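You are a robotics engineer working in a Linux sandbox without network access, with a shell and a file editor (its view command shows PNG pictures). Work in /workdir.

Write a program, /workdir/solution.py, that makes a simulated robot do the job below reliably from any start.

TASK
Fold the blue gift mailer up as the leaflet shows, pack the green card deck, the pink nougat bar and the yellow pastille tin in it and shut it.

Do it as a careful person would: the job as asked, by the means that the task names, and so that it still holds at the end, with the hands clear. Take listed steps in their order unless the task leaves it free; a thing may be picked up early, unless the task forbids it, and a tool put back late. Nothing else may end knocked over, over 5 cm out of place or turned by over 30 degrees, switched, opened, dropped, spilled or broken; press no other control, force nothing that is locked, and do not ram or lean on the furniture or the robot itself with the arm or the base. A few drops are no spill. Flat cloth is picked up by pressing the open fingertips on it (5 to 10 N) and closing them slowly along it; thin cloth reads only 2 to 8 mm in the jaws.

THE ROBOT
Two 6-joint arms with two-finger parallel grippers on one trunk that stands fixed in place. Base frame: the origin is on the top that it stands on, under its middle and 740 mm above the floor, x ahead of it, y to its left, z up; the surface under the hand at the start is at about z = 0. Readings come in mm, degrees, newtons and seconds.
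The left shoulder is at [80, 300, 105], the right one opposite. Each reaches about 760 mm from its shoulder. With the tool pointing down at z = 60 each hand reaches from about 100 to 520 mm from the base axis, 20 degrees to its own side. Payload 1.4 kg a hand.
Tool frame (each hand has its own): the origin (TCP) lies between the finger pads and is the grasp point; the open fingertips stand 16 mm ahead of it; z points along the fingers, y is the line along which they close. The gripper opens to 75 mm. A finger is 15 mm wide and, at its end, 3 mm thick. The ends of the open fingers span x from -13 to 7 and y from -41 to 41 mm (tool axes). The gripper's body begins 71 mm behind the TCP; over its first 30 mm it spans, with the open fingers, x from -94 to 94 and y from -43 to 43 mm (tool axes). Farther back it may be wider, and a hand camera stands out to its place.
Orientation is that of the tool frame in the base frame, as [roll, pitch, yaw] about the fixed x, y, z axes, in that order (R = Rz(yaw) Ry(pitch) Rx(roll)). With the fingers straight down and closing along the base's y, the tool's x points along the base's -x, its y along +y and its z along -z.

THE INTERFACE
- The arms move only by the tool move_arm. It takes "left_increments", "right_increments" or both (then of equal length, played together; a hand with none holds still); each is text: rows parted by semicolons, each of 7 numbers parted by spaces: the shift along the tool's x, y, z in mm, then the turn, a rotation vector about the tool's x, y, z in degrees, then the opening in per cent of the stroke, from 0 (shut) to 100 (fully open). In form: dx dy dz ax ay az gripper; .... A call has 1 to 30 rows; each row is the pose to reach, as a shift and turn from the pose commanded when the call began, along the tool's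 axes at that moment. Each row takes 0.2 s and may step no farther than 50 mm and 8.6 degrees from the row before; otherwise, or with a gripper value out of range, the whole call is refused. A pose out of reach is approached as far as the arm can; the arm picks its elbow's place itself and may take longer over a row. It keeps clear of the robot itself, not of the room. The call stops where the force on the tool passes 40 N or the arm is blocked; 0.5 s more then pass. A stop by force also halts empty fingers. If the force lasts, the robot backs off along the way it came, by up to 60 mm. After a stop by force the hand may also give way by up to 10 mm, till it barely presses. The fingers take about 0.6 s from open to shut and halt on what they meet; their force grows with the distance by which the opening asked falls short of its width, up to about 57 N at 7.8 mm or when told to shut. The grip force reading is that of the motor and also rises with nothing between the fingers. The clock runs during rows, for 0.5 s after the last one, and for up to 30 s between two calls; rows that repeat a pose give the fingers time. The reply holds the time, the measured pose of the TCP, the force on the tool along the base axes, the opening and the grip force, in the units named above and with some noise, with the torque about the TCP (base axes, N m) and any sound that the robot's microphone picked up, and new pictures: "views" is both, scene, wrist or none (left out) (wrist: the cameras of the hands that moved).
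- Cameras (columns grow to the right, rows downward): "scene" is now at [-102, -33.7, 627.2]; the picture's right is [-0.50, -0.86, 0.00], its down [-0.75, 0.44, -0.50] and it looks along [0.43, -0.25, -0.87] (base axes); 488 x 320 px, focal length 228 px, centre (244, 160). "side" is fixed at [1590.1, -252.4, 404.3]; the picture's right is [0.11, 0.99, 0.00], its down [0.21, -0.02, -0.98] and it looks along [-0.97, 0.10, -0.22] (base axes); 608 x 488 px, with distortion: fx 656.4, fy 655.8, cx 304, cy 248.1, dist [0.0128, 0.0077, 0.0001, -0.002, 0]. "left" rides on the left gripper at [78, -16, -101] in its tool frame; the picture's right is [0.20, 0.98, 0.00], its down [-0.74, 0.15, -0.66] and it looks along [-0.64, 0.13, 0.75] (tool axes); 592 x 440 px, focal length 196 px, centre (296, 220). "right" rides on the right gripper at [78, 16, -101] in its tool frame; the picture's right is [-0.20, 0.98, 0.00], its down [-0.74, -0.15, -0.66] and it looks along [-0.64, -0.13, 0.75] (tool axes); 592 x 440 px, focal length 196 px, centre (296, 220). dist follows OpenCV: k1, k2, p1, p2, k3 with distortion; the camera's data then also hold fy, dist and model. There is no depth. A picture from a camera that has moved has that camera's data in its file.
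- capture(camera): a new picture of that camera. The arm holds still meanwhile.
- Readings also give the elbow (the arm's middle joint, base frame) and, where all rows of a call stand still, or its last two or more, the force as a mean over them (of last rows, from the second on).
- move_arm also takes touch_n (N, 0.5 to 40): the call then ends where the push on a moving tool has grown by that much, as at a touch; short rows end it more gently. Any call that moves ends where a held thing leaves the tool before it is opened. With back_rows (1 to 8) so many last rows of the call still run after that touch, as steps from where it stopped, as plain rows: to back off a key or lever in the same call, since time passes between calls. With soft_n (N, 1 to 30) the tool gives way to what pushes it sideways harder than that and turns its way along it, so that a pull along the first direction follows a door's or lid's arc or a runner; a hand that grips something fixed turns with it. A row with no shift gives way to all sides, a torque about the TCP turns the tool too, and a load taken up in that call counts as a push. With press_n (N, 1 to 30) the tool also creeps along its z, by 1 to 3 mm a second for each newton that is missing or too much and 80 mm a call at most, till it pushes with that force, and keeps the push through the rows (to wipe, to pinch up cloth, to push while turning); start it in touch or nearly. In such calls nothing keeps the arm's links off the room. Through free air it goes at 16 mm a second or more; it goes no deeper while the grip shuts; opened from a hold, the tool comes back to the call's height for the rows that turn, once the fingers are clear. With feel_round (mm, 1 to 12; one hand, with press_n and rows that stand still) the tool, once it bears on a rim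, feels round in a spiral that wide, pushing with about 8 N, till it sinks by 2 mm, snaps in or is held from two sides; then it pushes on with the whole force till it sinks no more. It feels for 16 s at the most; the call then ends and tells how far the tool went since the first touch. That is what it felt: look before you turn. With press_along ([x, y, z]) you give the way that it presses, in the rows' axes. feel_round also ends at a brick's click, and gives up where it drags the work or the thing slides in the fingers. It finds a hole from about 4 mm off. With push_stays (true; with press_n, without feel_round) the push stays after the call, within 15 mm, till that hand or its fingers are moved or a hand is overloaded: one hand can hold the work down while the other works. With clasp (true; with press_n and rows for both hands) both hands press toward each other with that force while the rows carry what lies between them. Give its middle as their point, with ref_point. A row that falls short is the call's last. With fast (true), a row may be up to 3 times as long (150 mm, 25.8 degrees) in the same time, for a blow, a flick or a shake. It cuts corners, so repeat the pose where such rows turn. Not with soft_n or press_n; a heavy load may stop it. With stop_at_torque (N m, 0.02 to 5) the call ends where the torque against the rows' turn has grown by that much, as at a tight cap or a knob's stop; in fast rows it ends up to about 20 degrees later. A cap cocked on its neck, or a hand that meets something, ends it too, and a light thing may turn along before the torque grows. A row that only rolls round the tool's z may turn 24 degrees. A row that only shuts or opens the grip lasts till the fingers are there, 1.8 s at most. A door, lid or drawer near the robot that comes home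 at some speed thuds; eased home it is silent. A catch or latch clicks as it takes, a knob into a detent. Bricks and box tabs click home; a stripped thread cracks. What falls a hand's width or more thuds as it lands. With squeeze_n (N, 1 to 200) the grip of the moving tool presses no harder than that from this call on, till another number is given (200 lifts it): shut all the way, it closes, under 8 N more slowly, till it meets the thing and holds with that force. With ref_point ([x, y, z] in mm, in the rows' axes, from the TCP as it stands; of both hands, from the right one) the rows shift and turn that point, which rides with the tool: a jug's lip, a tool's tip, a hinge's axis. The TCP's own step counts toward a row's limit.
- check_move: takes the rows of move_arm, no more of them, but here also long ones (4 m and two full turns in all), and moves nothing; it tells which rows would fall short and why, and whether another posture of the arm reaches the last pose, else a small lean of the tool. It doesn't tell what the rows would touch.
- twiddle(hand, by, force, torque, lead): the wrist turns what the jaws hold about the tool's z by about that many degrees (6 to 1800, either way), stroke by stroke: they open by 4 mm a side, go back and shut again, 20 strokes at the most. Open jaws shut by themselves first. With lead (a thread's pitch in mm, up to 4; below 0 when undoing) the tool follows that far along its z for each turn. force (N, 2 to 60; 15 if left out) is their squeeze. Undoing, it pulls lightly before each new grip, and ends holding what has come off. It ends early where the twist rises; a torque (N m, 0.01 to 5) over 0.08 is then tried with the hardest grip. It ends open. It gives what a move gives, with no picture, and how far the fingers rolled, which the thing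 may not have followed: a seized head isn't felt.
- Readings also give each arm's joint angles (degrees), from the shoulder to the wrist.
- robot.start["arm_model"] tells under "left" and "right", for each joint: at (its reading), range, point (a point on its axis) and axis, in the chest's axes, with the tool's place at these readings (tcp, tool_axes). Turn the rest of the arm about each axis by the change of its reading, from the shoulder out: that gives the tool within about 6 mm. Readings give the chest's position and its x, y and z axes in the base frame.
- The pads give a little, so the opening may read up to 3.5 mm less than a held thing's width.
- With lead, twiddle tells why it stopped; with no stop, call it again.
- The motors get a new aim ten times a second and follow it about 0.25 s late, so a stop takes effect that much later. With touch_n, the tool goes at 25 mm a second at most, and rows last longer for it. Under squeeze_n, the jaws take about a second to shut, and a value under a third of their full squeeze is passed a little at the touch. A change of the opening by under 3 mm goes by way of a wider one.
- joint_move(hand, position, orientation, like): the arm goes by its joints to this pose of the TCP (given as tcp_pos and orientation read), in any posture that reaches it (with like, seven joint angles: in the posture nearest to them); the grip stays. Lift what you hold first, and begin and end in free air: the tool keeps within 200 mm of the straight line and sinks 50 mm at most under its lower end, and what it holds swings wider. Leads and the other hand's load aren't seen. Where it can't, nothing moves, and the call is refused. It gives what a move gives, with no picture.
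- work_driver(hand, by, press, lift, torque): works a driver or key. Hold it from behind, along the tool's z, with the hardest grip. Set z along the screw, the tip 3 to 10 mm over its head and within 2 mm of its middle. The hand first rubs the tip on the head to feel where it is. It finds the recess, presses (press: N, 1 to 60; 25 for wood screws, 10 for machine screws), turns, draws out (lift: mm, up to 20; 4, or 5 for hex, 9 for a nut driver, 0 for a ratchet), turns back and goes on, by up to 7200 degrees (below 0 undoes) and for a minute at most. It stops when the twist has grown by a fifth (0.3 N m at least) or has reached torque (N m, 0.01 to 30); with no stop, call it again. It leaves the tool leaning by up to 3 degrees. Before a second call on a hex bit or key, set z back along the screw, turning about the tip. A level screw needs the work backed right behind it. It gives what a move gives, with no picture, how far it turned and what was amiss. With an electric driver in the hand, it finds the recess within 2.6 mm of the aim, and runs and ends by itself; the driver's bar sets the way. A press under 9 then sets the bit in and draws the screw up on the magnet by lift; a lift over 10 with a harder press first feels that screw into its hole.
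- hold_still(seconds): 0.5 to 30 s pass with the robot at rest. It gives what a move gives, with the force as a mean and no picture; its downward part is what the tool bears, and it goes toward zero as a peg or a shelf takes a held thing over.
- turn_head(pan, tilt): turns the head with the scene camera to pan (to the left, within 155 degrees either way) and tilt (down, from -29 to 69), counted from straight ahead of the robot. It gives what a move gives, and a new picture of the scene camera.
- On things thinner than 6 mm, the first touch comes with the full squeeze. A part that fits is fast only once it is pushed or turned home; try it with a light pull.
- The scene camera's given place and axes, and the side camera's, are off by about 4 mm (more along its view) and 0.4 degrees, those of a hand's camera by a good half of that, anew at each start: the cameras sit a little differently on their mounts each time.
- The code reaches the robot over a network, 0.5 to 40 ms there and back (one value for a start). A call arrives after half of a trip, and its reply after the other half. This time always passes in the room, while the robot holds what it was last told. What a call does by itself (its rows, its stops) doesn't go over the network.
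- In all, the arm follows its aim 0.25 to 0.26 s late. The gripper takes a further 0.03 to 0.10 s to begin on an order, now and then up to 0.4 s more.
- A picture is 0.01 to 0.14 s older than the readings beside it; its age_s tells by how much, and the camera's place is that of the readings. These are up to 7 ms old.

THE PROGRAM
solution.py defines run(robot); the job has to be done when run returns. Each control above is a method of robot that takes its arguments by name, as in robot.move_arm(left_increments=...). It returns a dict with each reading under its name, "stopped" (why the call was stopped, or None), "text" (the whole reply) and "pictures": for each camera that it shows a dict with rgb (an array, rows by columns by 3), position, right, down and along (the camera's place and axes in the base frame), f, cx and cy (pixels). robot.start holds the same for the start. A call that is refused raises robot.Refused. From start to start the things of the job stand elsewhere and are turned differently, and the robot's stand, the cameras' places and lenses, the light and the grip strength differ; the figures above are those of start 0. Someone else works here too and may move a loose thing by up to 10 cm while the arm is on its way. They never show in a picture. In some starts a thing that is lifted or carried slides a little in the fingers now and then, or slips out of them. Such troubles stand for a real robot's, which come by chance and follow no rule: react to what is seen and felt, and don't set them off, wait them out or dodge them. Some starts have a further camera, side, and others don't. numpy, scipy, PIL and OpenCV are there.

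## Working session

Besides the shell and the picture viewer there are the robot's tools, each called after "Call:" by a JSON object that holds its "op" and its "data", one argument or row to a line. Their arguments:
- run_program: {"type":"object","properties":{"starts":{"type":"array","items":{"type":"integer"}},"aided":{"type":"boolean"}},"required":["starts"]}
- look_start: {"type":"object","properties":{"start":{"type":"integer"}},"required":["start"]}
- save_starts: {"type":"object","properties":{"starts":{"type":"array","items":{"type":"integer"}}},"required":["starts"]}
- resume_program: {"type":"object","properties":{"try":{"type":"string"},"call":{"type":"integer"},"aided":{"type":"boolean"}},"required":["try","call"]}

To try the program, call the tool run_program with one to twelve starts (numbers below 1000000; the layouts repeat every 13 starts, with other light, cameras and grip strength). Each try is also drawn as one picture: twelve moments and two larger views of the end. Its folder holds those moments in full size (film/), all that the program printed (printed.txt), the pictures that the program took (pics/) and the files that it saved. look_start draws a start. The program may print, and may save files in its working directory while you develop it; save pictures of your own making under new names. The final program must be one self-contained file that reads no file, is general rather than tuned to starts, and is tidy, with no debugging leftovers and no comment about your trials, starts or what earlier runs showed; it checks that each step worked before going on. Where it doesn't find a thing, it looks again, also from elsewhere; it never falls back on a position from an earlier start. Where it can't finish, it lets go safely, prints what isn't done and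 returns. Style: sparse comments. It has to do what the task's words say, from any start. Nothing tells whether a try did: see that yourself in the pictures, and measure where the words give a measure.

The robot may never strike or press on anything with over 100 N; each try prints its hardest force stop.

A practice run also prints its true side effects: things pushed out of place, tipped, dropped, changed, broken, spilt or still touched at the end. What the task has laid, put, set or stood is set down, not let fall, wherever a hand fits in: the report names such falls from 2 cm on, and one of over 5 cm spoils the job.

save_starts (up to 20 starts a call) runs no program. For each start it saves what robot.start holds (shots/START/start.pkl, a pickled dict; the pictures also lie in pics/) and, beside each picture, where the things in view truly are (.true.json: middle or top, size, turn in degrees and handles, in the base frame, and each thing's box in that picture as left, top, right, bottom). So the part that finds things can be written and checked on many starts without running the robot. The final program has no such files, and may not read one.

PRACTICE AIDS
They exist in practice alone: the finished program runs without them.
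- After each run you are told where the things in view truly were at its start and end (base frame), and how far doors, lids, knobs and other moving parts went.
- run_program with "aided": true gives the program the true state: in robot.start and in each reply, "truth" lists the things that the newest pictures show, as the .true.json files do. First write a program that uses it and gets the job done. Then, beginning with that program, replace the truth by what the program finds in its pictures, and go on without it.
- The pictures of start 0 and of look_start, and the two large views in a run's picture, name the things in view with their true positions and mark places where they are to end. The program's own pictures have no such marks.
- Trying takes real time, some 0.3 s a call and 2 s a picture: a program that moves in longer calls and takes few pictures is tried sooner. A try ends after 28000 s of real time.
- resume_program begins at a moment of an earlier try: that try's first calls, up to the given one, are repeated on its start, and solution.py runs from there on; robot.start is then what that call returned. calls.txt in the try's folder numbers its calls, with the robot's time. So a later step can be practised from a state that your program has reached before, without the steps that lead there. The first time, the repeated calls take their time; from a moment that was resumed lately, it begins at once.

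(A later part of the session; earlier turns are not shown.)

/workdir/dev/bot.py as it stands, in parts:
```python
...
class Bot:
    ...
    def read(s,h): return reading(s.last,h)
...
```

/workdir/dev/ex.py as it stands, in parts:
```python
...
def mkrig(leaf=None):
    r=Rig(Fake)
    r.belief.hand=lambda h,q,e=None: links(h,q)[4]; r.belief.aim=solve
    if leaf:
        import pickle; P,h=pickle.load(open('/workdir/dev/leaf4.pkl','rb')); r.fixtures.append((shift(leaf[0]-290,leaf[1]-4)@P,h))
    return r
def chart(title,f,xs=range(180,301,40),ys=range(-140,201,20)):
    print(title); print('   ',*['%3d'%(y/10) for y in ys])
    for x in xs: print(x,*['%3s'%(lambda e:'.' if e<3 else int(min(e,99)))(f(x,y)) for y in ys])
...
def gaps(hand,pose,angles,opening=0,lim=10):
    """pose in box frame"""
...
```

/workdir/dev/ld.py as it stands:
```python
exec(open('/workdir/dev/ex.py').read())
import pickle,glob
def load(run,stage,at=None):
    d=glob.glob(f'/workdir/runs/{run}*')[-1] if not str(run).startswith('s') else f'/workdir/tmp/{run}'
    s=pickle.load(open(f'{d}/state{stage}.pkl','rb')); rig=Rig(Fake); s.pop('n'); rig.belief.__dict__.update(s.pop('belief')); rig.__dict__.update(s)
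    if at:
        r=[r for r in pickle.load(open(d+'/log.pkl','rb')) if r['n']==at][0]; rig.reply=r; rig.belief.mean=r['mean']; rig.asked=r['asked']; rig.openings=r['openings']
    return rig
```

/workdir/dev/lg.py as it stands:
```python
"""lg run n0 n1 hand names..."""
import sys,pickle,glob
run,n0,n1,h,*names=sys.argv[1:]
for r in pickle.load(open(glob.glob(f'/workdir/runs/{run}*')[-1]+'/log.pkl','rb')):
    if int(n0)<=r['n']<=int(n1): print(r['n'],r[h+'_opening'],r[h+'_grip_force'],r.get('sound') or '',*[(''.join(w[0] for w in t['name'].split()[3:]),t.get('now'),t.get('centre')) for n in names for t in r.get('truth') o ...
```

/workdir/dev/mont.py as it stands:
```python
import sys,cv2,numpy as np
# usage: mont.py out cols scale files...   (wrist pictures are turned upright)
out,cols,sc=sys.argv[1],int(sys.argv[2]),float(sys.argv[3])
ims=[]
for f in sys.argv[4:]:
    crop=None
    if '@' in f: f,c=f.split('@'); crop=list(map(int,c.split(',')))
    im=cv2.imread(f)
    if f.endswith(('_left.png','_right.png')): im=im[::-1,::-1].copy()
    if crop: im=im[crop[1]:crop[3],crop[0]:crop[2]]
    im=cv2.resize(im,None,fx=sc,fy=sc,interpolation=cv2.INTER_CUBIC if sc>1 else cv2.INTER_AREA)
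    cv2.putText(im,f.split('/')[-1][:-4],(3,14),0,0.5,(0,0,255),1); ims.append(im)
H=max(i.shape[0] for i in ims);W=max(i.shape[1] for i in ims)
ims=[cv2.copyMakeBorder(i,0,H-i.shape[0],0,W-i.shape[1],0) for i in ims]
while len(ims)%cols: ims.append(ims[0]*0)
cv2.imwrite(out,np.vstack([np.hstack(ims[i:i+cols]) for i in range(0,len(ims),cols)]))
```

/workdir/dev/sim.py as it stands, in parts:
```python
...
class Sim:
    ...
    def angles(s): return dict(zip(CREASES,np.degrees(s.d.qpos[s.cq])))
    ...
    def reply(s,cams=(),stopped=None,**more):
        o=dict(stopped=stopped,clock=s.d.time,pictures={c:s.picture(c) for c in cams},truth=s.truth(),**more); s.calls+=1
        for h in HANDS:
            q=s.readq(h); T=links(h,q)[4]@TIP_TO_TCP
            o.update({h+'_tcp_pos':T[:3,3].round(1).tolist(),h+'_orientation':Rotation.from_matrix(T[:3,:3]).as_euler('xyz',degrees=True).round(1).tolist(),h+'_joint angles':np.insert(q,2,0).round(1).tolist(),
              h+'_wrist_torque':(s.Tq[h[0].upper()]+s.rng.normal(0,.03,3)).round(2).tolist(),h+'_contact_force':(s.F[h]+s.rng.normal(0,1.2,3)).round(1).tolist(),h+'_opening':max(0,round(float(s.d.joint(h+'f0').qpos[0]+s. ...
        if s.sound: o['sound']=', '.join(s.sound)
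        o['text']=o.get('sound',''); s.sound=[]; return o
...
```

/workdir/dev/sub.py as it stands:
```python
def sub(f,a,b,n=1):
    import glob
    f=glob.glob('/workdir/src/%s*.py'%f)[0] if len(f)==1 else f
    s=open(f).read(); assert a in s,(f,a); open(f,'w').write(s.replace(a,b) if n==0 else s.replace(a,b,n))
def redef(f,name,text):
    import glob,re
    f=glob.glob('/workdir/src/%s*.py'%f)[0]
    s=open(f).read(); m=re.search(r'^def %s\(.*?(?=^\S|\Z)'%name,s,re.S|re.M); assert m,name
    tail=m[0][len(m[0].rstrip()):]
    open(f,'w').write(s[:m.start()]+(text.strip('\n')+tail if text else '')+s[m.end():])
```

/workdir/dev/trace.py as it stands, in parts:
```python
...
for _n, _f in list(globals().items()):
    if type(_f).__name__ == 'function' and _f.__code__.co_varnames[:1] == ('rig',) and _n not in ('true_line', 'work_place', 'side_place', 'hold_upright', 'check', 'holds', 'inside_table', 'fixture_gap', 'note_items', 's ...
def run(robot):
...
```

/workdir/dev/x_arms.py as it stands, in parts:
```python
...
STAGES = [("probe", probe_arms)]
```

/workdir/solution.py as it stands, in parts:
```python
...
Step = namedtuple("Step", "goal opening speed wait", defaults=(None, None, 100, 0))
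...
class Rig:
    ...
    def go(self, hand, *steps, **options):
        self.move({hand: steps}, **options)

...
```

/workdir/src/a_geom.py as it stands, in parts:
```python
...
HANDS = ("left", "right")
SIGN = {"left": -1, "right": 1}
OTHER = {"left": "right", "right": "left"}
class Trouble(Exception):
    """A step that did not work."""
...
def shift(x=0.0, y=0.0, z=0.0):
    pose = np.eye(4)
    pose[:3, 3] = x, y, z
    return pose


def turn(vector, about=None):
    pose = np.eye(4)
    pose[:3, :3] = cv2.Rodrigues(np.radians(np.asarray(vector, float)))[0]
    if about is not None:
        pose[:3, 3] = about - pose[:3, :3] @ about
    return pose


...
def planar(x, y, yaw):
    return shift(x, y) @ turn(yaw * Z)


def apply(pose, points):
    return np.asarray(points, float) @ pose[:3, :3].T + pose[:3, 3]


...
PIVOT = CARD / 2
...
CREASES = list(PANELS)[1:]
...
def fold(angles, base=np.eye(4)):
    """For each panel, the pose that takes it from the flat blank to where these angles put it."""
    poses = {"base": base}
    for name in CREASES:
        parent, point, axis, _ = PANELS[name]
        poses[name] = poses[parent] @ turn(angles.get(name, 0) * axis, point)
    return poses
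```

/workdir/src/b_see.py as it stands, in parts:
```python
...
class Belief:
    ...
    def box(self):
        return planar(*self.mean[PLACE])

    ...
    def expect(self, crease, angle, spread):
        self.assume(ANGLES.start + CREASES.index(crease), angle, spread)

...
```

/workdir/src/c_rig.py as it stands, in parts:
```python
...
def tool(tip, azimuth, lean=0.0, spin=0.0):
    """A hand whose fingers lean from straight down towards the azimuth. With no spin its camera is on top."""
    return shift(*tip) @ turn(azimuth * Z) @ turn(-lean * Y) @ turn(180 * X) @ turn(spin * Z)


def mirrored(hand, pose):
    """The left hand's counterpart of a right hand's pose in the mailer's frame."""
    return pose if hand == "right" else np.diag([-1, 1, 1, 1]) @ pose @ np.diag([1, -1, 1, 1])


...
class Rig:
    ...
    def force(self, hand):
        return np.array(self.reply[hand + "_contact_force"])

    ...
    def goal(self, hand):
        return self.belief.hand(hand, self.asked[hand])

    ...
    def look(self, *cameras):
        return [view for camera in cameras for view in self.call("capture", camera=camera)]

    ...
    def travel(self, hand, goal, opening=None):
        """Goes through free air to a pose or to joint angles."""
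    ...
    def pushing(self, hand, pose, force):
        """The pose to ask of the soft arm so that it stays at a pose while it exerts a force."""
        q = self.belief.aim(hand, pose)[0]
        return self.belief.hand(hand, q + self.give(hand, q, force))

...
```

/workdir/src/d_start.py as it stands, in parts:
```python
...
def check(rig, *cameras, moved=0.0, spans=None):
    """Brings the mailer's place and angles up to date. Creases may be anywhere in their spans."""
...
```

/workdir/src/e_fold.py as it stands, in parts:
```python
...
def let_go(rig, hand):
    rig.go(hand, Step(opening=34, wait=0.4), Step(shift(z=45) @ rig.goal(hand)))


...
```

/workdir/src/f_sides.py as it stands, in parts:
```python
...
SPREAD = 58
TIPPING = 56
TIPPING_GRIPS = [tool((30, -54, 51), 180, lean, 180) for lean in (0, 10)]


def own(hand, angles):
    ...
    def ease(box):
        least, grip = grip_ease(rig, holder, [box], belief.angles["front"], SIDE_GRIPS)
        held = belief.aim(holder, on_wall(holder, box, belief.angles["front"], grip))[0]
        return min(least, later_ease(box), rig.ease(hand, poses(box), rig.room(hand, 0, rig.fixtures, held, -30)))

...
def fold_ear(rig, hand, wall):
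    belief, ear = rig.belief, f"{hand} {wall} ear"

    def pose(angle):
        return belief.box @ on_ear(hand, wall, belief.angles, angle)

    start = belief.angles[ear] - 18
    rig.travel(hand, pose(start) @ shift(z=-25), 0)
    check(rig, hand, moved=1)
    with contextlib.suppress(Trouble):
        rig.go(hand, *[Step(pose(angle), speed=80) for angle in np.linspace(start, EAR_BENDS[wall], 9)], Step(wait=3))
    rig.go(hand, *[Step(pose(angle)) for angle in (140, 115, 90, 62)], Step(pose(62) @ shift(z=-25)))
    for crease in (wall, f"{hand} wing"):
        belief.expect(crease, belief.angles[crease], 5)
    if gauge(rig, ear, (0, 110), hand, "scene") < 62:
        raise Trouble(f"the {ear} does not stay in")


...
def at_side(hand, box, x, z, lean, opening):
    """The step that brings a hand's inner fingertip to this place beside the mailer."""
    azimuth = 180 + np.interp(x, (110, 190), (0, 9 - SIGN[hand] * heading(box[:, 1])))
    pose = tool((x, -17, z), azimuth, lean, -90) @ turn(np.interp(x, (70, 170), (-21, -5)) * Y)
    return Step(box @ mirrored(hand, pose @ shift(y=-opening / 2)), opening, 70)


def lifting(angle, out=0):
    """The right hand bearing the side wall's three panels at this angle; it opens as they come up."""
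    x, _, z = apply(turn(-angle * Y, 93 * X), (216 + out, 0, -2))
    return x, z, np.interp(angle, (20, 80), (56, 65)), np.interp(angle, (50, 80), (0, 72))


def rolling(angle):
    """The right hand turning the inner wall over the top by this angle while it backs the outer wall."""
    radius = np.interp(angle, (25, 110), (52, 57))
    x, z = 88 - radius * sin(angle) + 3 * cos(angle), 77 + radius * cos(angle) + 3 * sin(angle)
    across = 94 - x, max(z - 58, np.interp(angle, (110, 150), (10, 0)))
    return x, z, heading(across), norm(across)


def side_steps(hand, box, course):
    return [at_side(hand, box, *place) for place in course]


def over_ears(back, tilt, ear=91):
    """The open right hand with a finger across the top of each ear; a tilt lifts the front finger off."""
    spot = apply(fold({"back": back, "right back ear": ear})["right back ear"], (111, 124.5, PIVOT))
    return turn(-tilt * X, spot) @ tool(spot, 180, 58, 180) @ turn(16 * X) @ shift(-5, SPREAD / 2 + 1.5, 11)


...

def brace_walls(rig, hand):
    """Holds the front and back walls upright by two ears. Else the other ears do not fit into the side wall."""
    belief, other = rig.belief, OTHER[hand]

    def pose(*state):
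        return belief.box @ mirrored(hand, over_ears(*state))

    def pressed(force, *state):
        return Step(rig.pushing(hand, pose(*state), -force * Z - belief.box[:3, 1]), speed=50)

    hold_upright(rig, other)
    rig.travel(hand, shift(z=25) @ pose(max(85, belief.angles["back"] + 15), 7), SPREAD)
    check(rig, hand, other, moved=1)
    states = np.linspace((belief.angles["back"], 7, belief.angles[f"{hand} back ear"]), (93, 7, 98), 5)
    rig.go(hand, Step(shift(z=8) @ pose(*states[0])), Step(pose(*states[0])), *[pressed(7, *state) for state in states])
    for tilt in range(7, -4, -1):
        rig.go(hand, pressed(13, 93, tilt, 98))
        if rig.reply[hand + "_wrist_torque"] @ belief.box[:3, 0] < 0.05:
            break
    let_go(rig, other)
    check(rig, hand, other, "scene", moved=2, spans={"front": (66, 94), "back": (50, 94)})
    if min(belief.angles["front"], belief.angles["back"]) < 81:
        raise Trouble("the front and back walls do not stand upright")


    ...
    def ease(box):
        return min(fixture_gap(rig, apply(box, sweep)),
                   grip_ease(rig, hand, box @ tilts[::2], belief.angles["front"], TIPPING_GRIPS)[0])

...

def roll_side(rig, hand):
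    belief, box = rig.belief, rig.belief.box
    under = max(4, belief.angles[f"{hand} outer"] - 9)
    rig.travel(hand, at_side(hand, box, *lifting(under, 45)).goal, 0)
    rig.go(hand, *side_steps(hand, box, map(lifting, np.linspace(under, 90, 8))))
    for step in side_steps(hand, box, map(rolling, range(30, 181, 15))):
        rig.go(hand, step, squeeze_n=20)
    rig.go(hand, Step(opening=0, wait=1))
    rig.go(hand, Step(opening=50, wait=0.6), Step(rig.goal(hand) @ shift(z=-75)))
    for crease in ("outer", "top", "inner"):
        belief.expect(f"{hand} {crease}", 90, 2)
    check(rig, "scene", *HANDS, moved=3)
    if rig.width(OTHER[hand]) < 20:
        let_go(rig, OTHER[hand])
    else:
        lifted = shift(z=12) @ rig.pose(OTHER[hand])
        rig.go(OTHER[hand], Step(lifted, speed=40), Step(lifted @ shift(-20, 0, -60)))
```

View /workdir/tmp/a.png

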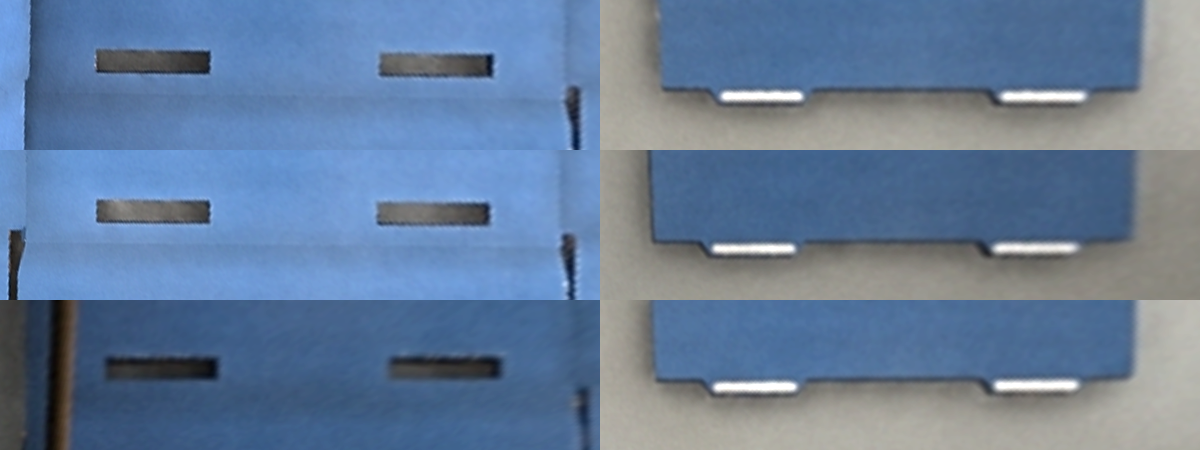

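```bash
cd /workdir && cat > dev/x_p.py <<'E'


def exp(rig):
    h='right'; g=rig.goal(h)
    rig.look('right','left')
    for sq in (14,25):
        rig.go(h, Step(opening=13, wait=0.4), Step(shift(z=6)@g), squeeze_n=sq)
        rig.go(h, Step(opening=0, wait=1), squeeze_n=sq)
        for d in (-1,3,7):
            rig.go(h, Step(shift(z=-d)@g,speed=30,wait=0.6))
            if rig.clicks: break
    rig.go(h, Step(g))
    for o in (12,13,14,15,16,18):
        rig.go(h, Step(opening=o, wait=0.6))
    rig.look('right','left','scene')
STAGES[7]=('exp',exp)
E
./mk 7 7 053_start3 at=235 x=dev/x_p.py moves=1
```

```text
resume at call 235
```

Call:
{"op": "resume_program", "data": {
  "try": "053_start3",
  "call": 235,
  "aided": true
}}

```text
start 3: the program ran to its end; ended at 474 s after 22 calls; force stops 0; side effects: gift box left front ear is still touched; gift box left back ear is still touched; picture: runs/055_start3/film.png
truly, at the start (base frame, mm): blue gift mailer middle [184.0, 52.0, 2.0], turned -112.0 degrees; green card deck middle [422.0, 190.0, 8.0], turned 55.0 degrees; blue gift mailer inside top [188.0, 50.0, 3.0], turned -112.0 degrees; pink nougat bar middle [229.0, -412.0, 8.0], turned 85.0 degrees; yellow pastille tin middle [254.0, -214.0, 8.0], turned 125.0 degrees; mailer leaflet middle [428.0, -342.0, 133.0], turned -94.0 degrees; blue gift mailer left inner wall middle [262.0, 246.0, 2.0], turned to 0.0 degrees (shut 90.0, open 0.0); blue gift mailer left wall top middle [248.0, 209.0, 2.0], turned to 0.0 degrees (shut 90.0, open 0.0); blue gift mailer right lid wing middle [309.0, -116.0, 2.0], turned to 0.0 degrees (shut 90.0, open 0.0); blue gift mailer left back ear middle [309.0, 124.0, 2.0], turned to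 0.0 degrees (shut 90.0, open 0.0); blue gift mailer left outer wall middle [233.0, 172.0, 2.0], turned to -0.0 degrees (shut 90.0, open 0.0); blue gift mailer left lid wing middle [391.0, 86.0, 2.0], turned to 0.0 degrees (shut 90.0, open 0.0); blue gift mailer right back ear middle [224.0, -87.0, 2.0], turned to 0.0 degrees (shut 90.0, open 0.0); blue gift mailer right inner wall middle [106.0, -142.0, 2.0], turned to 0.0 degrees (shut 90.0, open 0.0); blue gift mailer right wall top middle [121.0, -106.0, 2.0], turned to 0.0 degrees (shut 90.0, open 0.0); blue gift mailer left front ear middle [144.0, 191.0, 2.0], turned to -0.0 degrees (shut 90.0, open 0.0)
truly, at the end (base frame, mm): blue gift mailer middle [264.0, 86.0, 2.0], turned -93.0 degrees; green card deck middle [424.0, 365.0, 8.0], turned 120.0 degrees; blue gift mailer inside top [268.0, 86.0, 3.0], turned -93.0 degrees; pink nougat bar middle [229.0, -412.0, 8.0], turned 85.0 degrees; yellow pastille tin middle [73.0, -467.0, 8.0], turned 0.0 degrees; blue gift mailer right front ear middle [224.0, -2.0, 41.0], turned to 89.6 degrees (shut 90.0, open 0.0); blue gift mailer right outer wall middle [259.0, -7.0, 39.0], turned to 89.9 degrees (shut 90.0, open 0.0); blue gift mailer right inner wall middle [259.0, 0.0, 42.0], turned to 109.6 degrees (shut 90.0, open 0.0); blue gift mailer left front ear middle [234.0, 185.0, 40.0], turned to 72.9 degrees (shut 90.0, open 0.0); blue gift mailer right wall top middle [259.0, -4.0, 77.0], turned to 69.2 degrees (shut 90.0, open 0.0); blue gift mailer left back ear middle [301.0, 184.0, 36.0], turned to 66.5 degrees (shut 90.0, open 0.0); blue gift mailer left outer wall middle [272.0, 216.0, 2.0], turned to 0.6 degrees (shut 90.0, open 0.0); blue gift mailer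 left lid wing middle [323.0, 192.0, 126.0], turned to -0.5 degrees (shut 90.0, open 0.0); blue gift mailer front wall middle [205.0, 90.0, 38.0], turned to 81.6 degrees (shut 90.0, open 0.0); blue gift mailer back wall middle [318.0, 83.0, 39.0], turned to 91.1 degrees (shut 90.0, open 0.0); blue gift mailer left wall top middle [274.0, 256.0, 2.0], turned to -0.1 degrees (shut 90.0, open 0.0)
truly, parts that move: blue gift mailer left inner wall turns from 90 (shut) to 0 (open) degrees: 0 at the start, 0 to 0 on the way, 0 at the end; blue gift mailer left wall top turns from 90 (shut) to 0 (open) degrees: 0 at the start, -0.1 to 0 on the way, -0.1 at the end; blue gift mailer right lid wing turns from 90 (shut) to 0 (open) degrees: 0 at the start, 0 to 0 on the way, 0 at the end; blue gift mailer left back ear turns from 90 (shut) to 0 (open) degrees: 0 at the start, 0 to 74.8 on the way, 66.5 at the end; blue gift mailer left outer wall turns from 90 (shut) to 0 (open) degrees: -0 at the start, -0 to 1.4 on the way, 0.6 at the end; blue gift mailer left lid wing turns from 90 (shut) to 0 (open) degrees: 0 at the start, -0.5 to 0 on the way, -0.5 at the end; blue gift mailer right back ear turns from 90 (shut) to 0 (open) degrees: 0 at the start, 0 to 0 on the way, 0 at the end; blue gift mailer right inner wall turns from 90 (shut) to 0 (open) degrees: 0 at the start, 0 to 110.6 on the way, 109.6 at the end
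```

```bash
cd /workdir && sed -i "s/,t.get('centre'))/)/" dev/lg.py; python dev/lg.py 055 225 270 right "right outer" "right wall top" "right inner" "front wall"| tr -d "(),'" ; ./so 055 7 | grep '^m' | cut -c1-50 | head -11
```

```text
236 8.8 25.1  row 90.0 rwt 69.4 riw 110.6 fw 82.7
237 8.8 25.1  row 90.0 rwt 69.4 riw 110.6 fw 82.7
238 13.0 0.2  row 89.9 rwt 69.1 riw 109.5 fw 81.5
239 8.8 20.9  row 90.0 rwt 69.4 riw 110.6 fw 81.6
240 8.8 20.3  row 90.0 rwt 69.6 riw 110.5 fw 81.6
241 8.8 21.0  row 90.0 rwt 69.6 riw 110.4 fw 81.6
242 8.8 20.2  row 90.0 rwt 70.0 riw 110.1 fw 81.6
243 13.0 0.6  row 89.9 rwt 69.3 riw 108.6 fw 81.6
244 8.8 37.8  row 90.0 rwt 69.7 riw 110.4 fw 81.6
245 8.6 36.4  row 90.0 rwt 70.3 riw 109.8 fw 81.6
246 8.6 36.6  row 90.0 rwt 70.4 riw 109.7 fw 81.6
247 8.6 36.9  row 90.0 rwt 70.4 riw 109.7 fw 81.6
248 8.6 36.5  row 90.0 rwt 70.5 riw 109.6 fw 81.6
249 11.7 0.1  row 89.9 rwt 70.8 riw 108.4 fw 81.6
250 12.8 0.1  row 89.9 rwt 69.2 riw 109.7 fw 81.6
251 13.6 0.4  row 89.9 rwt 69.2 riw 109.7 fw 81.6
252 14.7 0.1  row 89.9 rwt 69.2 riw 109.7 fw 81.6
253 15.6 0.7  row 89.9 rwt 69.2 riw 109.7 fw 81.6
254 17.6 0.1  row 89.9 rwt 69.2 riw 109.7 fw 81.6
255 17.6 0.1  row 89.9 rwt 69.2 riw 109.7 fw 81.6
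256 17.6 0.1  row 89.9 rwt 69.2 riw 109.7 fw 81.6
257 17.6 0.1  row 89.9 rwt 69.2 riw 109.6 fw 81.6
m 238 t452 r d[1 3 0] F[0 1 -1] o13.0 | 264 88 2 -
m 239 t454 r d[1 4 1] F[1 3 1] o8.8 | 264 87 3 -94
m 240 t455 r d[1 3 3] F[1 2 5] o8.8 | 264 87 2 -94
m 241 t457 r d[0 3 6] F[-1 0 12] o8.8 | 264 87 2 -
m 242 t458 r d[1 2 9] F[-1 0 21] o8.8 | 264 87 2 -
m 243 t460 r d[2 2 -1] F[-1 -1 -1] o13.0 | 265 87 
m 244 t461 r d[2 2 -1] F[-1 1 0] o8.8 | 264 86 3 -
m 245 t463 r d[2 2 1] F[1 2 1] o8.6 | 264 86 2 -93
m 246 t464 r d[1 1 3] F[0 2 11] o8.6 | 264 86 2 -9
m 247 t465 r d[1 1 7] F[-1 1 20] o8.6 | 264 86 2 -
m 248 t466 r d[1 2 1] F[-2 -2 2] o8.6 | 264 86 2 -
```

```bash
cd /workdir && rm -f tmp/a.png; f=($(ls runs/055_start3/pics/*_right.png | tail -1) $(ls runs/055_start3/pics/*_left.png | tail -1)); python dev/mont.py tmp/a.png 2 3 ${f[0]}@240,190,440,390 ${f[1]}@210,190,410,390; python -c "
import cv2,numpy as np;i=cv2.imread('tmp/a.png');cv2.imwrite('tmp/a.png',(255*(i/255)**.55).astype(np.uint8))"
```

```text
(no output)
```

View /workdir/tmp/a.png

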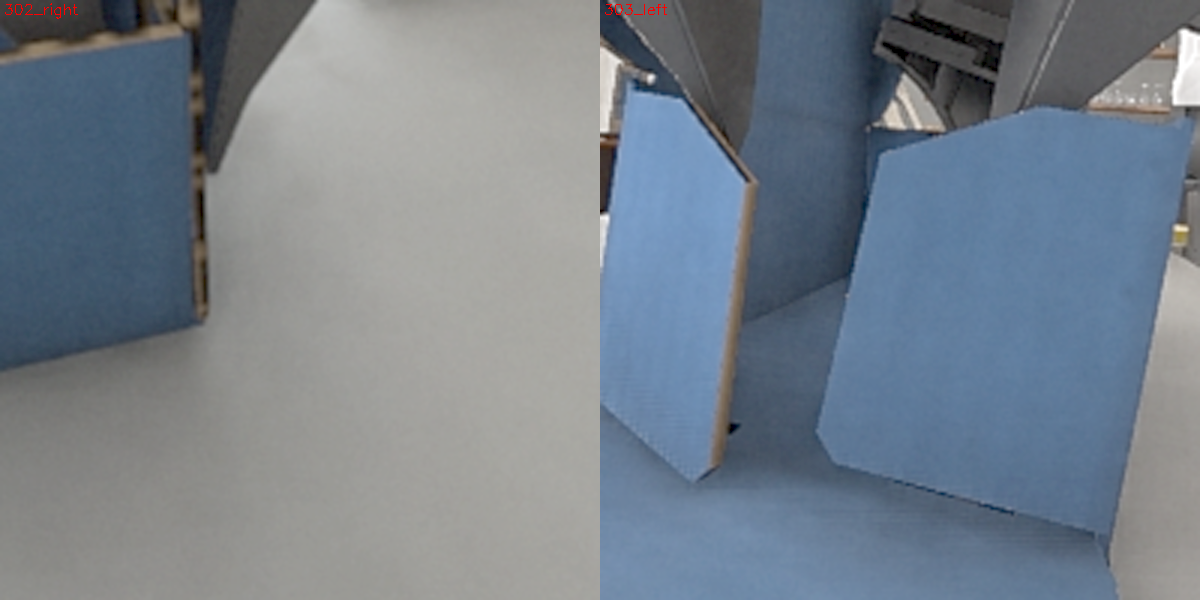

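```bash
cd /workdir && cat > dev/x_p.py <<'E'


def exp(rig):
    h='right'; g=rig.pose(h); B=rig.belief.box
    def go(*a,**k):
        if not rig.clicks: rig.go(h,*a,**k)
    go(Step(g), squeeze_n=200)
    for o in (10.4,10,9.6,9.2):
        go(Step(shift(z=4)@g,opening=14, wait=0.4),Step(opening=o, wait=1.6))
        go(Step(shift(z=-5)@g,speed=10))
    x=(inv(B)@g)[0,3]
    P=lambda z: B@tool((x,15,z),180,0,-90)@turn(-35*Y)
    go(Step(opening=14,wait=.4),Step(P(26),speed=40))
    go(Step(opening=0,wait=1),squeeze_n=5)
    for z in range(22,0,-3):
        go(Step(P(z),speed=20,wait=.4))
        if rig.force(h)[2]>25: break
    rig.go(h,Step(opening=20,wait=.6))
    rig.look('right','left','scene')
STAGES[7]=('exp',exp)
E
./mk 7 7 053_start3 at=235 x=dev/x_p.py moves=1
```

```text
resume at call 235
```

Call:
{"op": "resume_program", "data": {
  "try": "053_start3",
  "call": 235,
  "aided": true
}}

```text
start 3: the program ran to its end; ended at 453 s after 2 calls; force stops 0; side effects: gift box right side is still touched; gift box right inner is still touched; gift box left front ear is still touched; gift box left back ear is still touched; picture: runs/056_start3/film.png
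truly, at the start (base frame, mm): blue gift mailer middle [184.0, 52.0, 2.0], turned -112.0 degrees; green card deck middle [422.0, 190.0, 8.0], turned 55.0 degrees; blue gift mailer inside top [188.0, 50.0, 3.0], turned -112.0 degrees; pink nougat bar middle [229.0, -412.0, 8.0], turned 85.0 degrees; yellow pastille tin middle [254.0, -214.0, 8.0], turned 125.0 degrees; mailer leaflet middle [428.0, -342.0, 133.0], turned -94.0 degrees; blue gift mailer left inner wall middle [262.0, 246.0, 2.0], turned to 0.0 degrees (shut 90.0, open 0.0); blue gift mailer left wall top middle [248.0, 209.0, 2.0], turned to 0.0 degrees (shut 90.0, open 0.0); blue gift mailer right lid wing middle [309.0, -116.0, 2.0], turned to 0.0 degrees (shut 90.0, open 0.0); blue gift mailer left back ear middle [309.0, 124.0, 2.0], turned to 0.0 degrees (shut 90.0, open 0.0); blue gift mailer left outer wall middle [233.0, 172.0, 2.0], turned to -0.0 degrees (shut 90.0, open 0.0); blue gift mailer left lid wing middle [391.0, 86.0, 2.0], turned to 0.0 degrees (shut 90.0, open 0.0); blue gift mailer right back ear middle [224.0, -87.0, 2.0], turned to 0.0 degrees (shut 90.0, open 0.0); blue gift mailer right inner wall middle [106.0, -142.0, 2.0], turned to 0.0 degrees (shut 90.0, open 0.0); blue gift mailer right wall top middle [121.0, -106.0, 2.0], turned to 0.0 degrees (shut 90.0, open 0.0); blue gift mailer left front ear middle [144.0, 191.0, 2.0], turned to -0.0 degrees (shut 90.0, open 0.0)
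truly, at the end (base frame, mm): blue gift mailer middle [263.0, 86.0, 2.0], turned -94.0 degrees; green card deck middle [424.0, 365.0, 8.0], turned 120.0 degrees; blue gift mailer inside top [267.0, 86.0, 3.0], turned -94.0 degrees; pink nougat bar middle [229.0, -412.0, 8.0], turned 85.0 degrees; yellow pastille tin middle [73.0, -467.0, 8.0], turned 0.0 degrees; blue gift mailer right front ear middle [222.0, -2.0, 40.0], turned to 89.5 degrees (shut 90.0, open 0.0); blue gift mailer right outer wall middle [257.0, -7.0, 38.0], turned to 89.7 degrees (shut 90.0, open 0.0); blue gift mailer right inner wall middle [258.0, 2.0, 41.0], turned to 106.0 degrees (shut 90.0, open 0.0); blue gift mailer right wall top middle [258.0, -4.0, 76.0], turned to 69.9 degrees (shut 90.0, open 0.0); blue gift mailer left front ear middle [234.0, 182.0, 40.0], turned to 81.4 degrees (shut 90.0, open 0.0); blue gift mailer left back ear middle [300.0, 180.0, 36.0], turned to 74.3 degrees (shut 90.0, open 0.0); blue gift mailer left lid wing middle [323.0, 192.0, 126.0], turned to -0.5 degrees (shut 90.0, open 0.0); blue gift mailer left outer wall middle [272.0, 216.0, 2.0], turned to 0.1 degrees (shut 90.0, open 0.0); blue gift mailer front wall middle [204.0, 90.0, 37.0], turned to 81.4 degrees (shut 90.0, open 0.0); blue gift mailer back wall middle [317.0, 83.0, 38.0], turned to 91.0 degrees (shut 90.0, open 0.0); blue gift mailer lid middle [316.0, 83.0, 127.0], turned to -0.7 degrees (shut 90.0, open 0.0)
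truly, parts that move: blue gift mailer left inner wall turns from 90 (shut) to 0 (open) degrees: 0 at the start, 0 to 0 on the way, 0 at the end; blue gift mailer left wall top turns from 90 (shut) to 0 (open) degrees: 0 at the start, 0 to 0 on the way, 0 at the end; blue gift mailer right lid wing turns from 90 (shut) to 0 (open) degrees: 0 at the start, 0 to 0 on the way, 0 at the end; blue gift mailer left back ear turns from 90 (shut) to 0 (open) degrees: 0 at the start, 0 to 74.7 on the way, 74.3 at the end; blue gift mailer left outer wall turns from 90 (shut) to 0 (open) degrees: -0 at the start, -0 to 0.3 on the way, 0.1 at the end; blue gift mailer left lid wing turns from 90 (shut) to 0 (open) degrees: 0 at the start, -0.5 to 0 on the way, -0.5 at the end; blue gift mailer right back ear turns from 90 (shut) to 0 (open) degrees: 0 at the start, 0 to 0 on the way, 0 at the end; blue gift mailer right inner wall turns from 90 (shut) to 0 (open) degrees: 0 at the start, 0 to 110.6 on the way, 106 at the end
failed
```

```bash
cd /workdir && sed -i "s/r\[h+'_grip_force'\],/r[h+'_grip_force'],'Fz',r[h+'_contact_force'][2],'z',r[h+'_tcp_pos'][2],/" dev/lg.py; python dev/lg.py 056 225 270 right "right outer" "right wall top" "right inner" "front wall"| tr -d "(),'"; ./so 056 7 | grep -v '^m'
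```

```text
236 8.8 24.1 Fz 1.8 z 36.6  row 90.0 rwt 69.4 riw 110.6 fw 82.7
237 13.2 0.7 Fz 0.1 z 38.6  row 89.7 rwt 69.9 riw 106.0 fw 81.4
== 7 exp
!! 237 stopp stopped in row 7 (right hand): the held thing left the tool; the commanded pose is now the measured one
FAILED ['run:1896', 'exp:1819', 'go:1816', 'go:817', 'move:810'] Trouble('a move ended early: stopped in row 7 (right hand): the held thing left the tool; the commanded pose is now the measured one')
end t453.2 {} box [261.6 88.3 -93.5] err [-1.4 2.3 0.5] z2 t0 F 90/81 B 91/91 lfe 97/81 lbe 90/74 rfe 95/90 rbe 94/nan rw 7/nan ro 26/90 rt 0/70 ri 0/106
items ([424.0, 365.0, 8.0], 120.0, 0) ([229.0, -412.0, 8.0], 85.0, 0) ([73.0, -467.0, 8.0], 0.0, 0)
```

```bash
cd /workdir && python - <<'E'
s=open('dev/x_p.py').read()
s=s.replace("        if not rig.clicks: rig.go(h,*a,**k)","        with contextlib.suppress(Trouble):\n            if not rig.clicks: rig.go(h,*a,**k)")
s=s.replace("go(Step(shift(z=4)@g,opening=14, wait=0.4),Step(opening=o, wait=1.6))","go(Step(opening=14, wait=0.2)); go(Step(shift(z=4)@g),Step(opening=o, wait=1.6))")
s=s.replace("go(Step(opening=14,wait=.4),Step(P(26),speed=40))","go(Step(opening=14,wait=.4)); go(Step(P(26),speed=40))")
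open('dev/x_p.py','w').write(s)
E
./mk 7 7 053_start3 at=235 x=dev/x_p.py moves=1
```

```text
resume at call 235
```

Call:
{"op": "resume_program", "data": {
  "try": "053_start3",
  "call": 235,
  "aided": true
}}

```text
start 3: the program ran to its end; ended at 484 s after 26 calls; force stops 0; side effects: gift box left back ear is still touched; gift box right roll is still touched; picture: runs/057_start3/film.png
truly, at the start (base frame, mm): blue gift mailer middle [184.0, 52.0, 2.0], turned -112.0 degrees; green card deck middle [422.0, 190.0, 8.0], turned 55.0 degrees; blue gift mailer inside top [188.0, 50.0, 3.0], turned -112.0 degrees; pink nougat bar middle [229.0, -412.0, 8.0], turned 85.0 degrees; yellow pastille tin middle [254.0, -214.0, 8.0], turned 125.0 degrees; mailer leaflet middle [428.0, -342.0, 133.0], turned -94.0 degrees; blue gift mailer left inner wall middle [262.0, 246.0, 2.0], turned to 0.0 degrees (shut 90.0, open 0.0); blue gift mailer left wall top middle [248.0, 209.0, 2.0], turned to 0.0 degrees (shut 90.0, open 0.0); blue gift mailer right lid wing middle [309.0, -116.0, 2.0], turned to 0.0 degrees (shut 90.0, open 0.0); blue gift mailer left back ear middle [309.0, 124.0, 2.0], turned to 0.0 degrees (shut 90.0, open 0.0); blue gift mailer left outer wall middle [233.0, 172.0, 2.0], turned to -0.0 degrees (shut 90.0, open 0.0); blue gift mailer left lid wing middle [391.0, 86.0, 2.0], turned to 0.0 degrees (shut 90.0, open 0.0); blue gift mailer right back ear middle [224.0, -87.0, 2.0], turned to 0.0 degrees (shut 90.0, open 0.0); blue gift mailer right inner wall middle [106.0, -142.0, 2.0], turned to 0.0 degrees (shut 90.0, open 0.0); blue gift mailer right wall top middle [121.0, -106.0, 2.0], turned to 0.0 degrees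 (shut 90.0, open 0.0); blue gift mailer left front ear middle [144.0, 191.0, 2.0], turned to -0.0 degrees (shut 90.0, open 0.0)
truly, at the end (base frame, mm): blue gift mailer middle [263.0, 84.0, 2.0], turned -94.0 degrees; green card deck middle [424.0, 365.0, 8.0], turned 120.0 degrees; blue gift mailer inside top [267.0, 83.0, 3.0], turned -94.0 degrees; pink nougat bar middle [229.0, -412.0, 8.0], turned 85.0 degrees; yellow pastille tin middle [73.0, -467.0, 8.0], turned 0.0 degrees; blue gift mailer right outer wall middle [258.0, -9.0, 38.0], turned to 90.3 degrees (shut 90.0, open 0.0); blue gift mailer right inner wall middle [258.0, -2.0, 40.0], turned to 98.8 degrees (shut 90.0, open 0.0); blue gift mailer right back ear middle [288.0, -8.0, 37.0], turned to 90.0 degrees (shut 90.0, open 0.0); blue gift mailer right front ear middle [223.0, -4.0, 39.0], turned to 90.1 degrees (shut 90.0, open 0.0); blue gift mailer right wall top middle [258.0, -5.0, 75.0], turned to 80.6 degrees (shut 90.0, open 0.0); blue gift mailer left front ear middle [234.0, 183.0, 39.0], turned to 73.5 degrees (shut 90.0, open 0.0); blue gift mailer left back ear middle [302.0, 181.0, 37.0], turned to 67.2 degrees (shut 90.0, open 0.0); blue gift mailer left lid wing middle [325.0, 189.0, 126.0], turned to -0.4 degrees (shut 90.0, open 0.0); blue gift mailer left outer wall middle [272.0, 214.0, 2.0], turned to 0.2 degrees (shut 90.0, open 0.0); blue gift mailer back wall middle [318.0, 80.0, 38.0], turned to 89.7 degrees (shut 90.0, open 0.0); blue gift mailer front wall middle [205.0, 87.0, 37.0], turned to 82.5 degrees (shut 90.0, open 0.0)
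truly, parts that move: blue gift mailer left inner wall turns from 90 (shut) to 0 (open) degrees: 0 at the start, 0 to 0 on the way, 0 at the end; blue gift mailer left wall top turns from 90 (shut) to 0 (open) degrees: 0 at the start, 0 to 0 on the way, -0 at the end; blue gift mailer right lid wing turns from 90 (shut) to 0 (open) degrees: 0 at the start, 0 to 0.7 on the way, 0.7 at the end; blue gift mailer left back ear turns from 90 (shut) to 0 (open) degrees: 0 at the start, 0 to 74.7 on the way, 67.2 at the end; blue gift mailer left outer wall turns from 90 (shut) to 0 (open) degrees: -0 at the start, -0 to 1.5 on the way, 0.2 at the end; blue gift mailer left lid wing turns from 90 (shut) to 0 (open) degrees: 0 at the start, -0.5 to 0 on the way, -0.4 at the end; blue gift mailer right back ear turns from 90 (shut) to 0 (open) degrees: 0 at the start, 0 to 90 on the way, 90 at the end; blue gift mailer right inner wall turns from 90 (shut) to 0 (open) degrees: 0 at the start, 0 to 110.6 on the way, 98.8 at the end
```

```bash
cd /workdir && python dev/lg.py 057 225 270 right "right outer" "right wall top" "right inner" "front wall"| tr -d "(),'"; ./so 057 7 | grep -v '^m' | head -4
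```

```text
236 8.8 24.1 Fz 1.1 z 36.6  row 90.0 rwt 69.4 riw 110.6 fw 82.7
237 13.9 0.1 Fz 0.9 z 36.6  row 89.8 rwt 69.4 riw 107.7 fw 82.7
238 13.2 0.5 Fz -0.2 z 39.0  row 89.7 rwt 69.8 riw 106.3 fw 81.4
239 11.0 3.4 Fz 3.4 z 35.0  row 89.9 rwt 69.4 riw 108.8 fw 81.4
240 13.9 0.3 Fz 0.3 z 32.9  row 89.9 rwt 69.4 riw 108.8 fw 81.4
241 10.6 4.0 Fz -0.8 z 40.6  row 89.9 rwt 69.2 riw 109.4 fw 81.5
242 10.3 3.5 Fz 4.2 z 34.7  row 89.9 rwt 69.3 riw 109.4 fw 81.5
243 14.3 0.0 Fz 0.5 z 32.5  row 89.9 rwt 69.3 riw 109.4 fw 81.5
244 9.5 3.6 Fz -1.5 z 39.4  row 90.0 rwt 69.7 riw 110.4 fw 81.5
245 9.2 3.0 Fz 4.1 z 34.3  row 89.9 rwt 71.6 riw 108.5 fw 81.5
246 14.3 0.0 Fz -0.4 z 32.5  row 89.9 rwt 71.4 riw 107.7 fw 81.6
247 9.2 3.9 Fz -2.0 z 39.8  row 89.9 rwt 71.8 riw 108.3 fw 81.7
248 9.2 3.7 Fz 5.2 z 34.4  row 89.9 rwt 72.9 riw 107.2 fw 81.8
249 14.3 0.1 Fz -0.7 z 32.3  row 89.9 rwt 73.1 riw 106.1 fw 81.8
250 14.3 0.0 Fz -1.0 z 38.2  row 89.8 rwt 73.3 riw 105.9 fw 81.8
251 8.8 22.3 Fz 0.4 z 38.1  row 90.0 rwt 74.0 riw 106.2 fw 81.9
252 8.8 23.5 Fz 8.6 z 36.7  row 90.0 rwt 74.0 riw 106.2 fw 81.9
253 8.8 22.8 Fz 12.9 z 36.2  row 90.1 rwt 74.1 riw 106.1 fw 81.9
254 8.8 23.3 Fz 18.3 z 35.5  row 90.1 rwt 74.9 riw 105.3 fw 81.9
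255 8.8 23.1 Fz 22.0 z 34.4  row 90.2 rwt 76.7 riw 103.5 fw 82.0
256 8.8 23.4 Fz 23.0 z 32.5  row 90.2 rwt 78.3 riw 101.9 fw 82.1
257 9.0 24.3 Fz 23.7 z 28.9  row 90.2 rwt 79.7 riw 100.6 fw 82.3
258 20.2 1.6 Fz 17.3 z 26.8  row 90.3 rwt 80.6 riw 98.8 fw 82.5
259 20.2 1.6 Fz 17.3 z 26.8  row 90.3 rwt 80.6 riw 98.8 fw 82.5
260 20.2 1.6 Fz 17.3 z 26.8  row 90.3 rwt 80.6 riw 98.8 fw 82.5
261 20.2 1.6 Fz 17.3 z 26.8  row 90.3 rwt 80.6 riw 98.8 fw 82.5
== 7 exp
!! 238 stopp stopped in row 5 (right hand): the held thing left the tool; the commanded pose is now the measured one
== done 7 call 261 t484 cpu0
ALL DONE
```

```bash
cd /workdir && cat > tmp/q.py <<'E'
exec(open('/workdir/dev/ld.py').read())
rig=mkrig()
K=dict(xs=range(220,301,40),ys=range(-40,141,20))
def oe(lean,tw):
    spot = apply(fold({"back": 92, "right back ear": 91})["right back ear"], (111, 124.5, PIVOT))
    return mirrored('left',tool(spot, 180, lean, 180) @ turn(tw * X) @ shift(-5, SPREAD / 2 + 1.5, 11))
A={'front':90,'back':90,**{c:90 for c in CREASES if 'ear' in c}}
for lean,tw in ((58,16),(68,16),(68,26),(74,26)):
  print(gaps('left',oe(lean,tw),A,SPREAD))
  for yaw in (-92,):
    chart(f'{lean} {tw} yaw {yaw}',lambda x,y: rig.ease('left',[planar(x,y,yaw)@oe(lean,tw)]),**K)
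for yaw in (-82,-100): chart('seat',lambda x,y: rig.ease('right',[planar(x,y,yaw)@tool((90,15,12),180,0,-90)@turn(-35*Y)]),**K)
rig=load('052',7); L={r['n']:r for r in pickle.load(open('runs/057_start3/log.pkl','rb'))}
for n in (250,257,258):
    rig.reply=L[n]; print((inv(rig.belief.box)@rig.pose('right'))[:3,3],L[n]['right_wrist_torque'],L[n]['left_wrist_torque'],L[n]['left_contact_force'])
for r in pickle.load(open('runs/052_start3/log.pkl','rb')):
    if 205<r['n']<232: print(r['n'],round(r['left_wrist_torque']@rig.belief.box[:3,0],2),r['left_contact_force'][2],end=' | ')
E
python tmp/q.py
```

```text
{'fin-front': 9, 'fin-lfe': -2, 'fin-lbe': -2}
58 16 yaw -92
     -4  -2   0   2   4   6   8  10  12  14
220  38  34  32  30  25   8   .   .   7  19
260  48  45  42  41  41  42  44  48  54  50
300  61  57  55  54  54  55  57  61  61  58
{'fin-front': 9, 'fin-lfe': -2, 'fin-lbe': -2, 'cam-li': 8}
68 16 yaw -92
     -4  -2   0   2   4   6   8  10  12  14
220  21  18  16  15   .   .   .   .   .   .
260  32  29  27  27  28  30  36  41  38  19
300  45  43  41  41  41  44  48  42  39  38
{'fin-front': 1, 'heel-front': 6, 'fin-lfe': -3, 'heel-lfe': 7, 'fin-lbe': -2, 'cam-li': 6}
68 26 yaw -92
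     -4  -2   0   2   4   6   8  10  12  14
220  15  11   7   .   .   .   .   .   .   .
260  24  19  16  14  13  13  10   .   .   4
300  35  31  28  26  25  25  26  30  35  41
{'fin-front': 1, 'heel-front': 6, 'fin-lfe': -3, 'heel-lfe': 7, 'fin-lbe': -2, 'cam-lt': 8, 'cam-li': -3}
74 26 yaw -92
     -4  -2   0   2   4   6   8  10  12  14
220   5   .   .   .   .   .   .   .   .   .
260  15  11   7   5   4   5   7   .   .   .
300  27  23  20  18  17  17  19  23  30  28
seat
     -4  -2   0   2   4   6   8  10  12  14
220  26  51  72  80  88  97  98  93  94  99
260  66  73  79  87  95  99  99  99  99  99
300  77  83  89  96  99  99  99  99  99  99
seat
     -4  -2   0   2   4   6   8  10  12  14
220  54  74  83  62  46  38  39  48  64  66
260  71  79  87  95  96  92  89  85  80  75
300  79  86  94  99  99  99  96  91  86  80
[91.4 11.2 25. ] [-0.04, 0.03, 0.0] [0.06, 0.0, -0.01] [-0.1, -0.8, 1.7]
[91.4 14.7 16.6] [0.13, -0.18, -0.06] [0.0, -0.02, 0.0] [-0.6, 0.0, 0.3]
[90.8 13.8 14.3] [0.27, 0.55, 0.01] [0.01, -0.01, 0.0] [0.2, -0.1, 0.7]
206 -0.03 -0.1 | 207 -0.03 -0.1 | 208 -0.03 -0.1 | 209 0.16 5.4 | 210 0.3 9.4 | 211 0.3 9.6 | 212 0.35 10.2 | 213 -0.07 11.5 | 214 -0.11 10.1 | 215 -0.11 10.1 | 216 -0.11 10.1 | 217 -0.11 10.1 | 218 -0.06 10.6 | 219 -0.16 10.2 | 220 -0.28 10.6 | 221 -0.25 9.4 | 222 -0.07 8.3 | 223 -0.1 8.9 | 224 0.33 10.2 | 225 0.21 9.5 | 226 0.23 8.8 | 227 0.11 9.4 | 228 0.2 8.5 | 229 0.19 8.1 | 230 0.23 8.6 | 231 0.16 9.7 | 
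```

```bash
cd /workdir && python dev/lg.py 057 236 245 left | tr '\n' '|'; cat > tmp/e.py <<'E'
exec(open('/workdir/dev/sub.py').read())
sub('f','tool(spot, 180, 58, 180)','tool(spot, 180, 66, 180)')
sub('f','''    for tilt in range(7, -4, -1):
        rig.go(hand, pressed(13, 93, tilt, 98))
        if rig.reply[hand + "_wrist_torque"] @ belief.box[:3, 0] < 0.05:
            break
''','''    rig.go(hand, pressed(13, 93, 6, 98))
    bear_evenly(rig, hand)
''')
sub('f','def brace_walls','''def bear_evenly(rig, hand):
    """Rolls the bracing hand until its front finger bears as much as the other."""
    axis = rig.belief.box[:3, 0]
    for _ in range(10):
        if rig.reply[hand + "_wrist_torque"] @ axis < 0.02:
            return
        rig.go(hand, Step(shift(z=-0.4) @ turn(axis, rig.pose(hand)[:3, 3]) @ rig.goal(hand)))


def brace_walls''')
sub('f','TIPPING = 56\n','''TIPPING = 56
# The right hand astride a rolled wall, so deep that its palm bears on the wall's top.
ASTRIDE = tool((90, 15, 15), 180, 0, -90) @ turn(-35 * Y)
''')
redef('f','roll_side','''
def seat_tabs(rig, hand, steady):
    """Pinches a rolled wall shut and presses it down until its tabs click into their slots."""
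    clicks = rig.clicks

    def go(*steps):
        with contextlib.suppress(Trouble):
            if rig.clicks == clicks:
                rig.go(hand, *steps, squeeze_n=20)

    def pinch():
        steady()
        go(Step(opening=0, wait=1))
        width = rig.width(hand)
        go(Step(opening=width + 5, wait=0.2))
        return width

    any(pinch() < 10.5 for _ in range(5))
    pose = rig.belief.box @ shift((inv(rig.belief.box) @ rig.pose(hand))[0, 3] - 90 * SIGN[hand]) @ mirrored(hand, ASTRIDE)
    for push in (10, 16, 22):
        go(Step(shift(z=8) @ pose, speed=60))
        idle = rig.force(hand)[2]
        for depth in range(0, 19, 2):
            go(Step(rig.pushing(hand, pose, -2.5 * depth * Z), speed=30))
            if rig.force(hand)[2] - idle > push:
                break
        pinch()
        pinch()
    return rig.clicks > clicks


def roll_side(rig, hand):
    belief, box, other = rig.belief, rig.belief.box, OTHER[hand]
    bracing, under = rig.width(other) > 20, max(4, belief.angles[f"{hand} outer"] - 9)

    def steady():
        if bracing:
            bear_evenly(rig, other)

    rig.travel(hand, at_side(hand, box, *lifting(under, 45)).goal, 0)
    for course in ([*map(lifting, np.linspace(under, 90, 8)), rolling(30)], map(rolling, (45, 60, 75, 90)),
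                   map(rolling, range(105, 181, 15))):
        steady()
        rig.go(hand, *side_steps(hand, box, course), squeeze_n=20)
    seated = seat_tabs(rig, hand, steady)
    rig.go(hand, Step(opening=30, wait=0.6), Step(rig.pose(hand) @ shift(z=-85)))
    if bracing:
        lifted = shift(z=12) @ rig.pose(other)
        rig.go(other, Step(lifted, speed=40), Step(lifted @ shift(-30, 0, -40)))
    else:
        let_go(rig, other)
    for crease in ("outer", "top", "inner"):
        belief.expect(f"{hand} {crease}", *((90, 2) if seated else (53, 8)))
    for wall in EAR_BENDS:
        belief.expect(wall, 85 if rig.clicks else 75, 3)
    check(rig, "scene", *HANDS, moved=3)
    if not seated:
        raise Trouble(f"the {hand} wall did not click in")
''')
E
python tmp/e.py; sed -i "s/'hold_upright',/'hold_upright', 'bear_evenly', 'place_near',/" dev/trace.py; time ./rs 3 6 9; ./so 3 6 70 180 | grep -v "fit\|hits"; ./mk 6 9 048_start3 moves=1
```

```text
236 57.6 0.0 Fz 8.3 z 75.8 |237 57.6 0.0 Fz 7.6 z 75.8 |238 57.6 0.0 Fz 2.9 z 78.3 |239 57.6 0.1 Fz 1.1 z 77.9 |240 57.6 0.0 Fz 1.8 z 77.9 |241 57.6 0.1 Fz 0.3 z 77.9 |242 57.6 0.4 Fz 1.5 z 77.9 |243 57.6 0.0 Fz 0.3 z 77.9 |244 57.6 0.1 Fz 1.7 z 77.8 |245 57.6 0.1 Fz 1.9 z 77.9 |failed
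== 6 raise the right wall
> raise_side right call 173 t303
 > tip_over right call 173 t303
 > bring right [234. 36. 0. -94.] .. ([30. -54. 51. 0.],[30. -54. 51. 0.]) call 174 t307
 > bring right [244. 43. 0. -92.] call 185 t329
 > brace_walls left call 191 t334
== done 6 call 206 t348 cpu19
== 7 roll the right wall
> roll_side right call 206 t348
 !! 210 sound a click
 > seat_tabs right call 210 t362
 < seat_tabs False
FAILED ['run:66', '<lambda>:12', 'roll_side:258'] Trouble('the right wall did not click in')
end t399.6 {'Lfin-left back ear': 11, 'Lfin-left front ear': 15, 'Rhous-right top': 39} box [235.2 46.7 -90.3] t0 l[0.7 -0.5 1.2] r[0.1 2.1 0.4] F 85/85 B 85/85 lfe 99/92 lbe 85/82
items ([423.4, 389.7, 8.1], -0.3, 0) ([229.0, -412.0, 8.0], 85.0, 0) ([36.9, -469.6, 8.0], 0.0, 0)
resume at call 184
real	0m28.493s
user	0m28.313s
sys	0m0.144s
```

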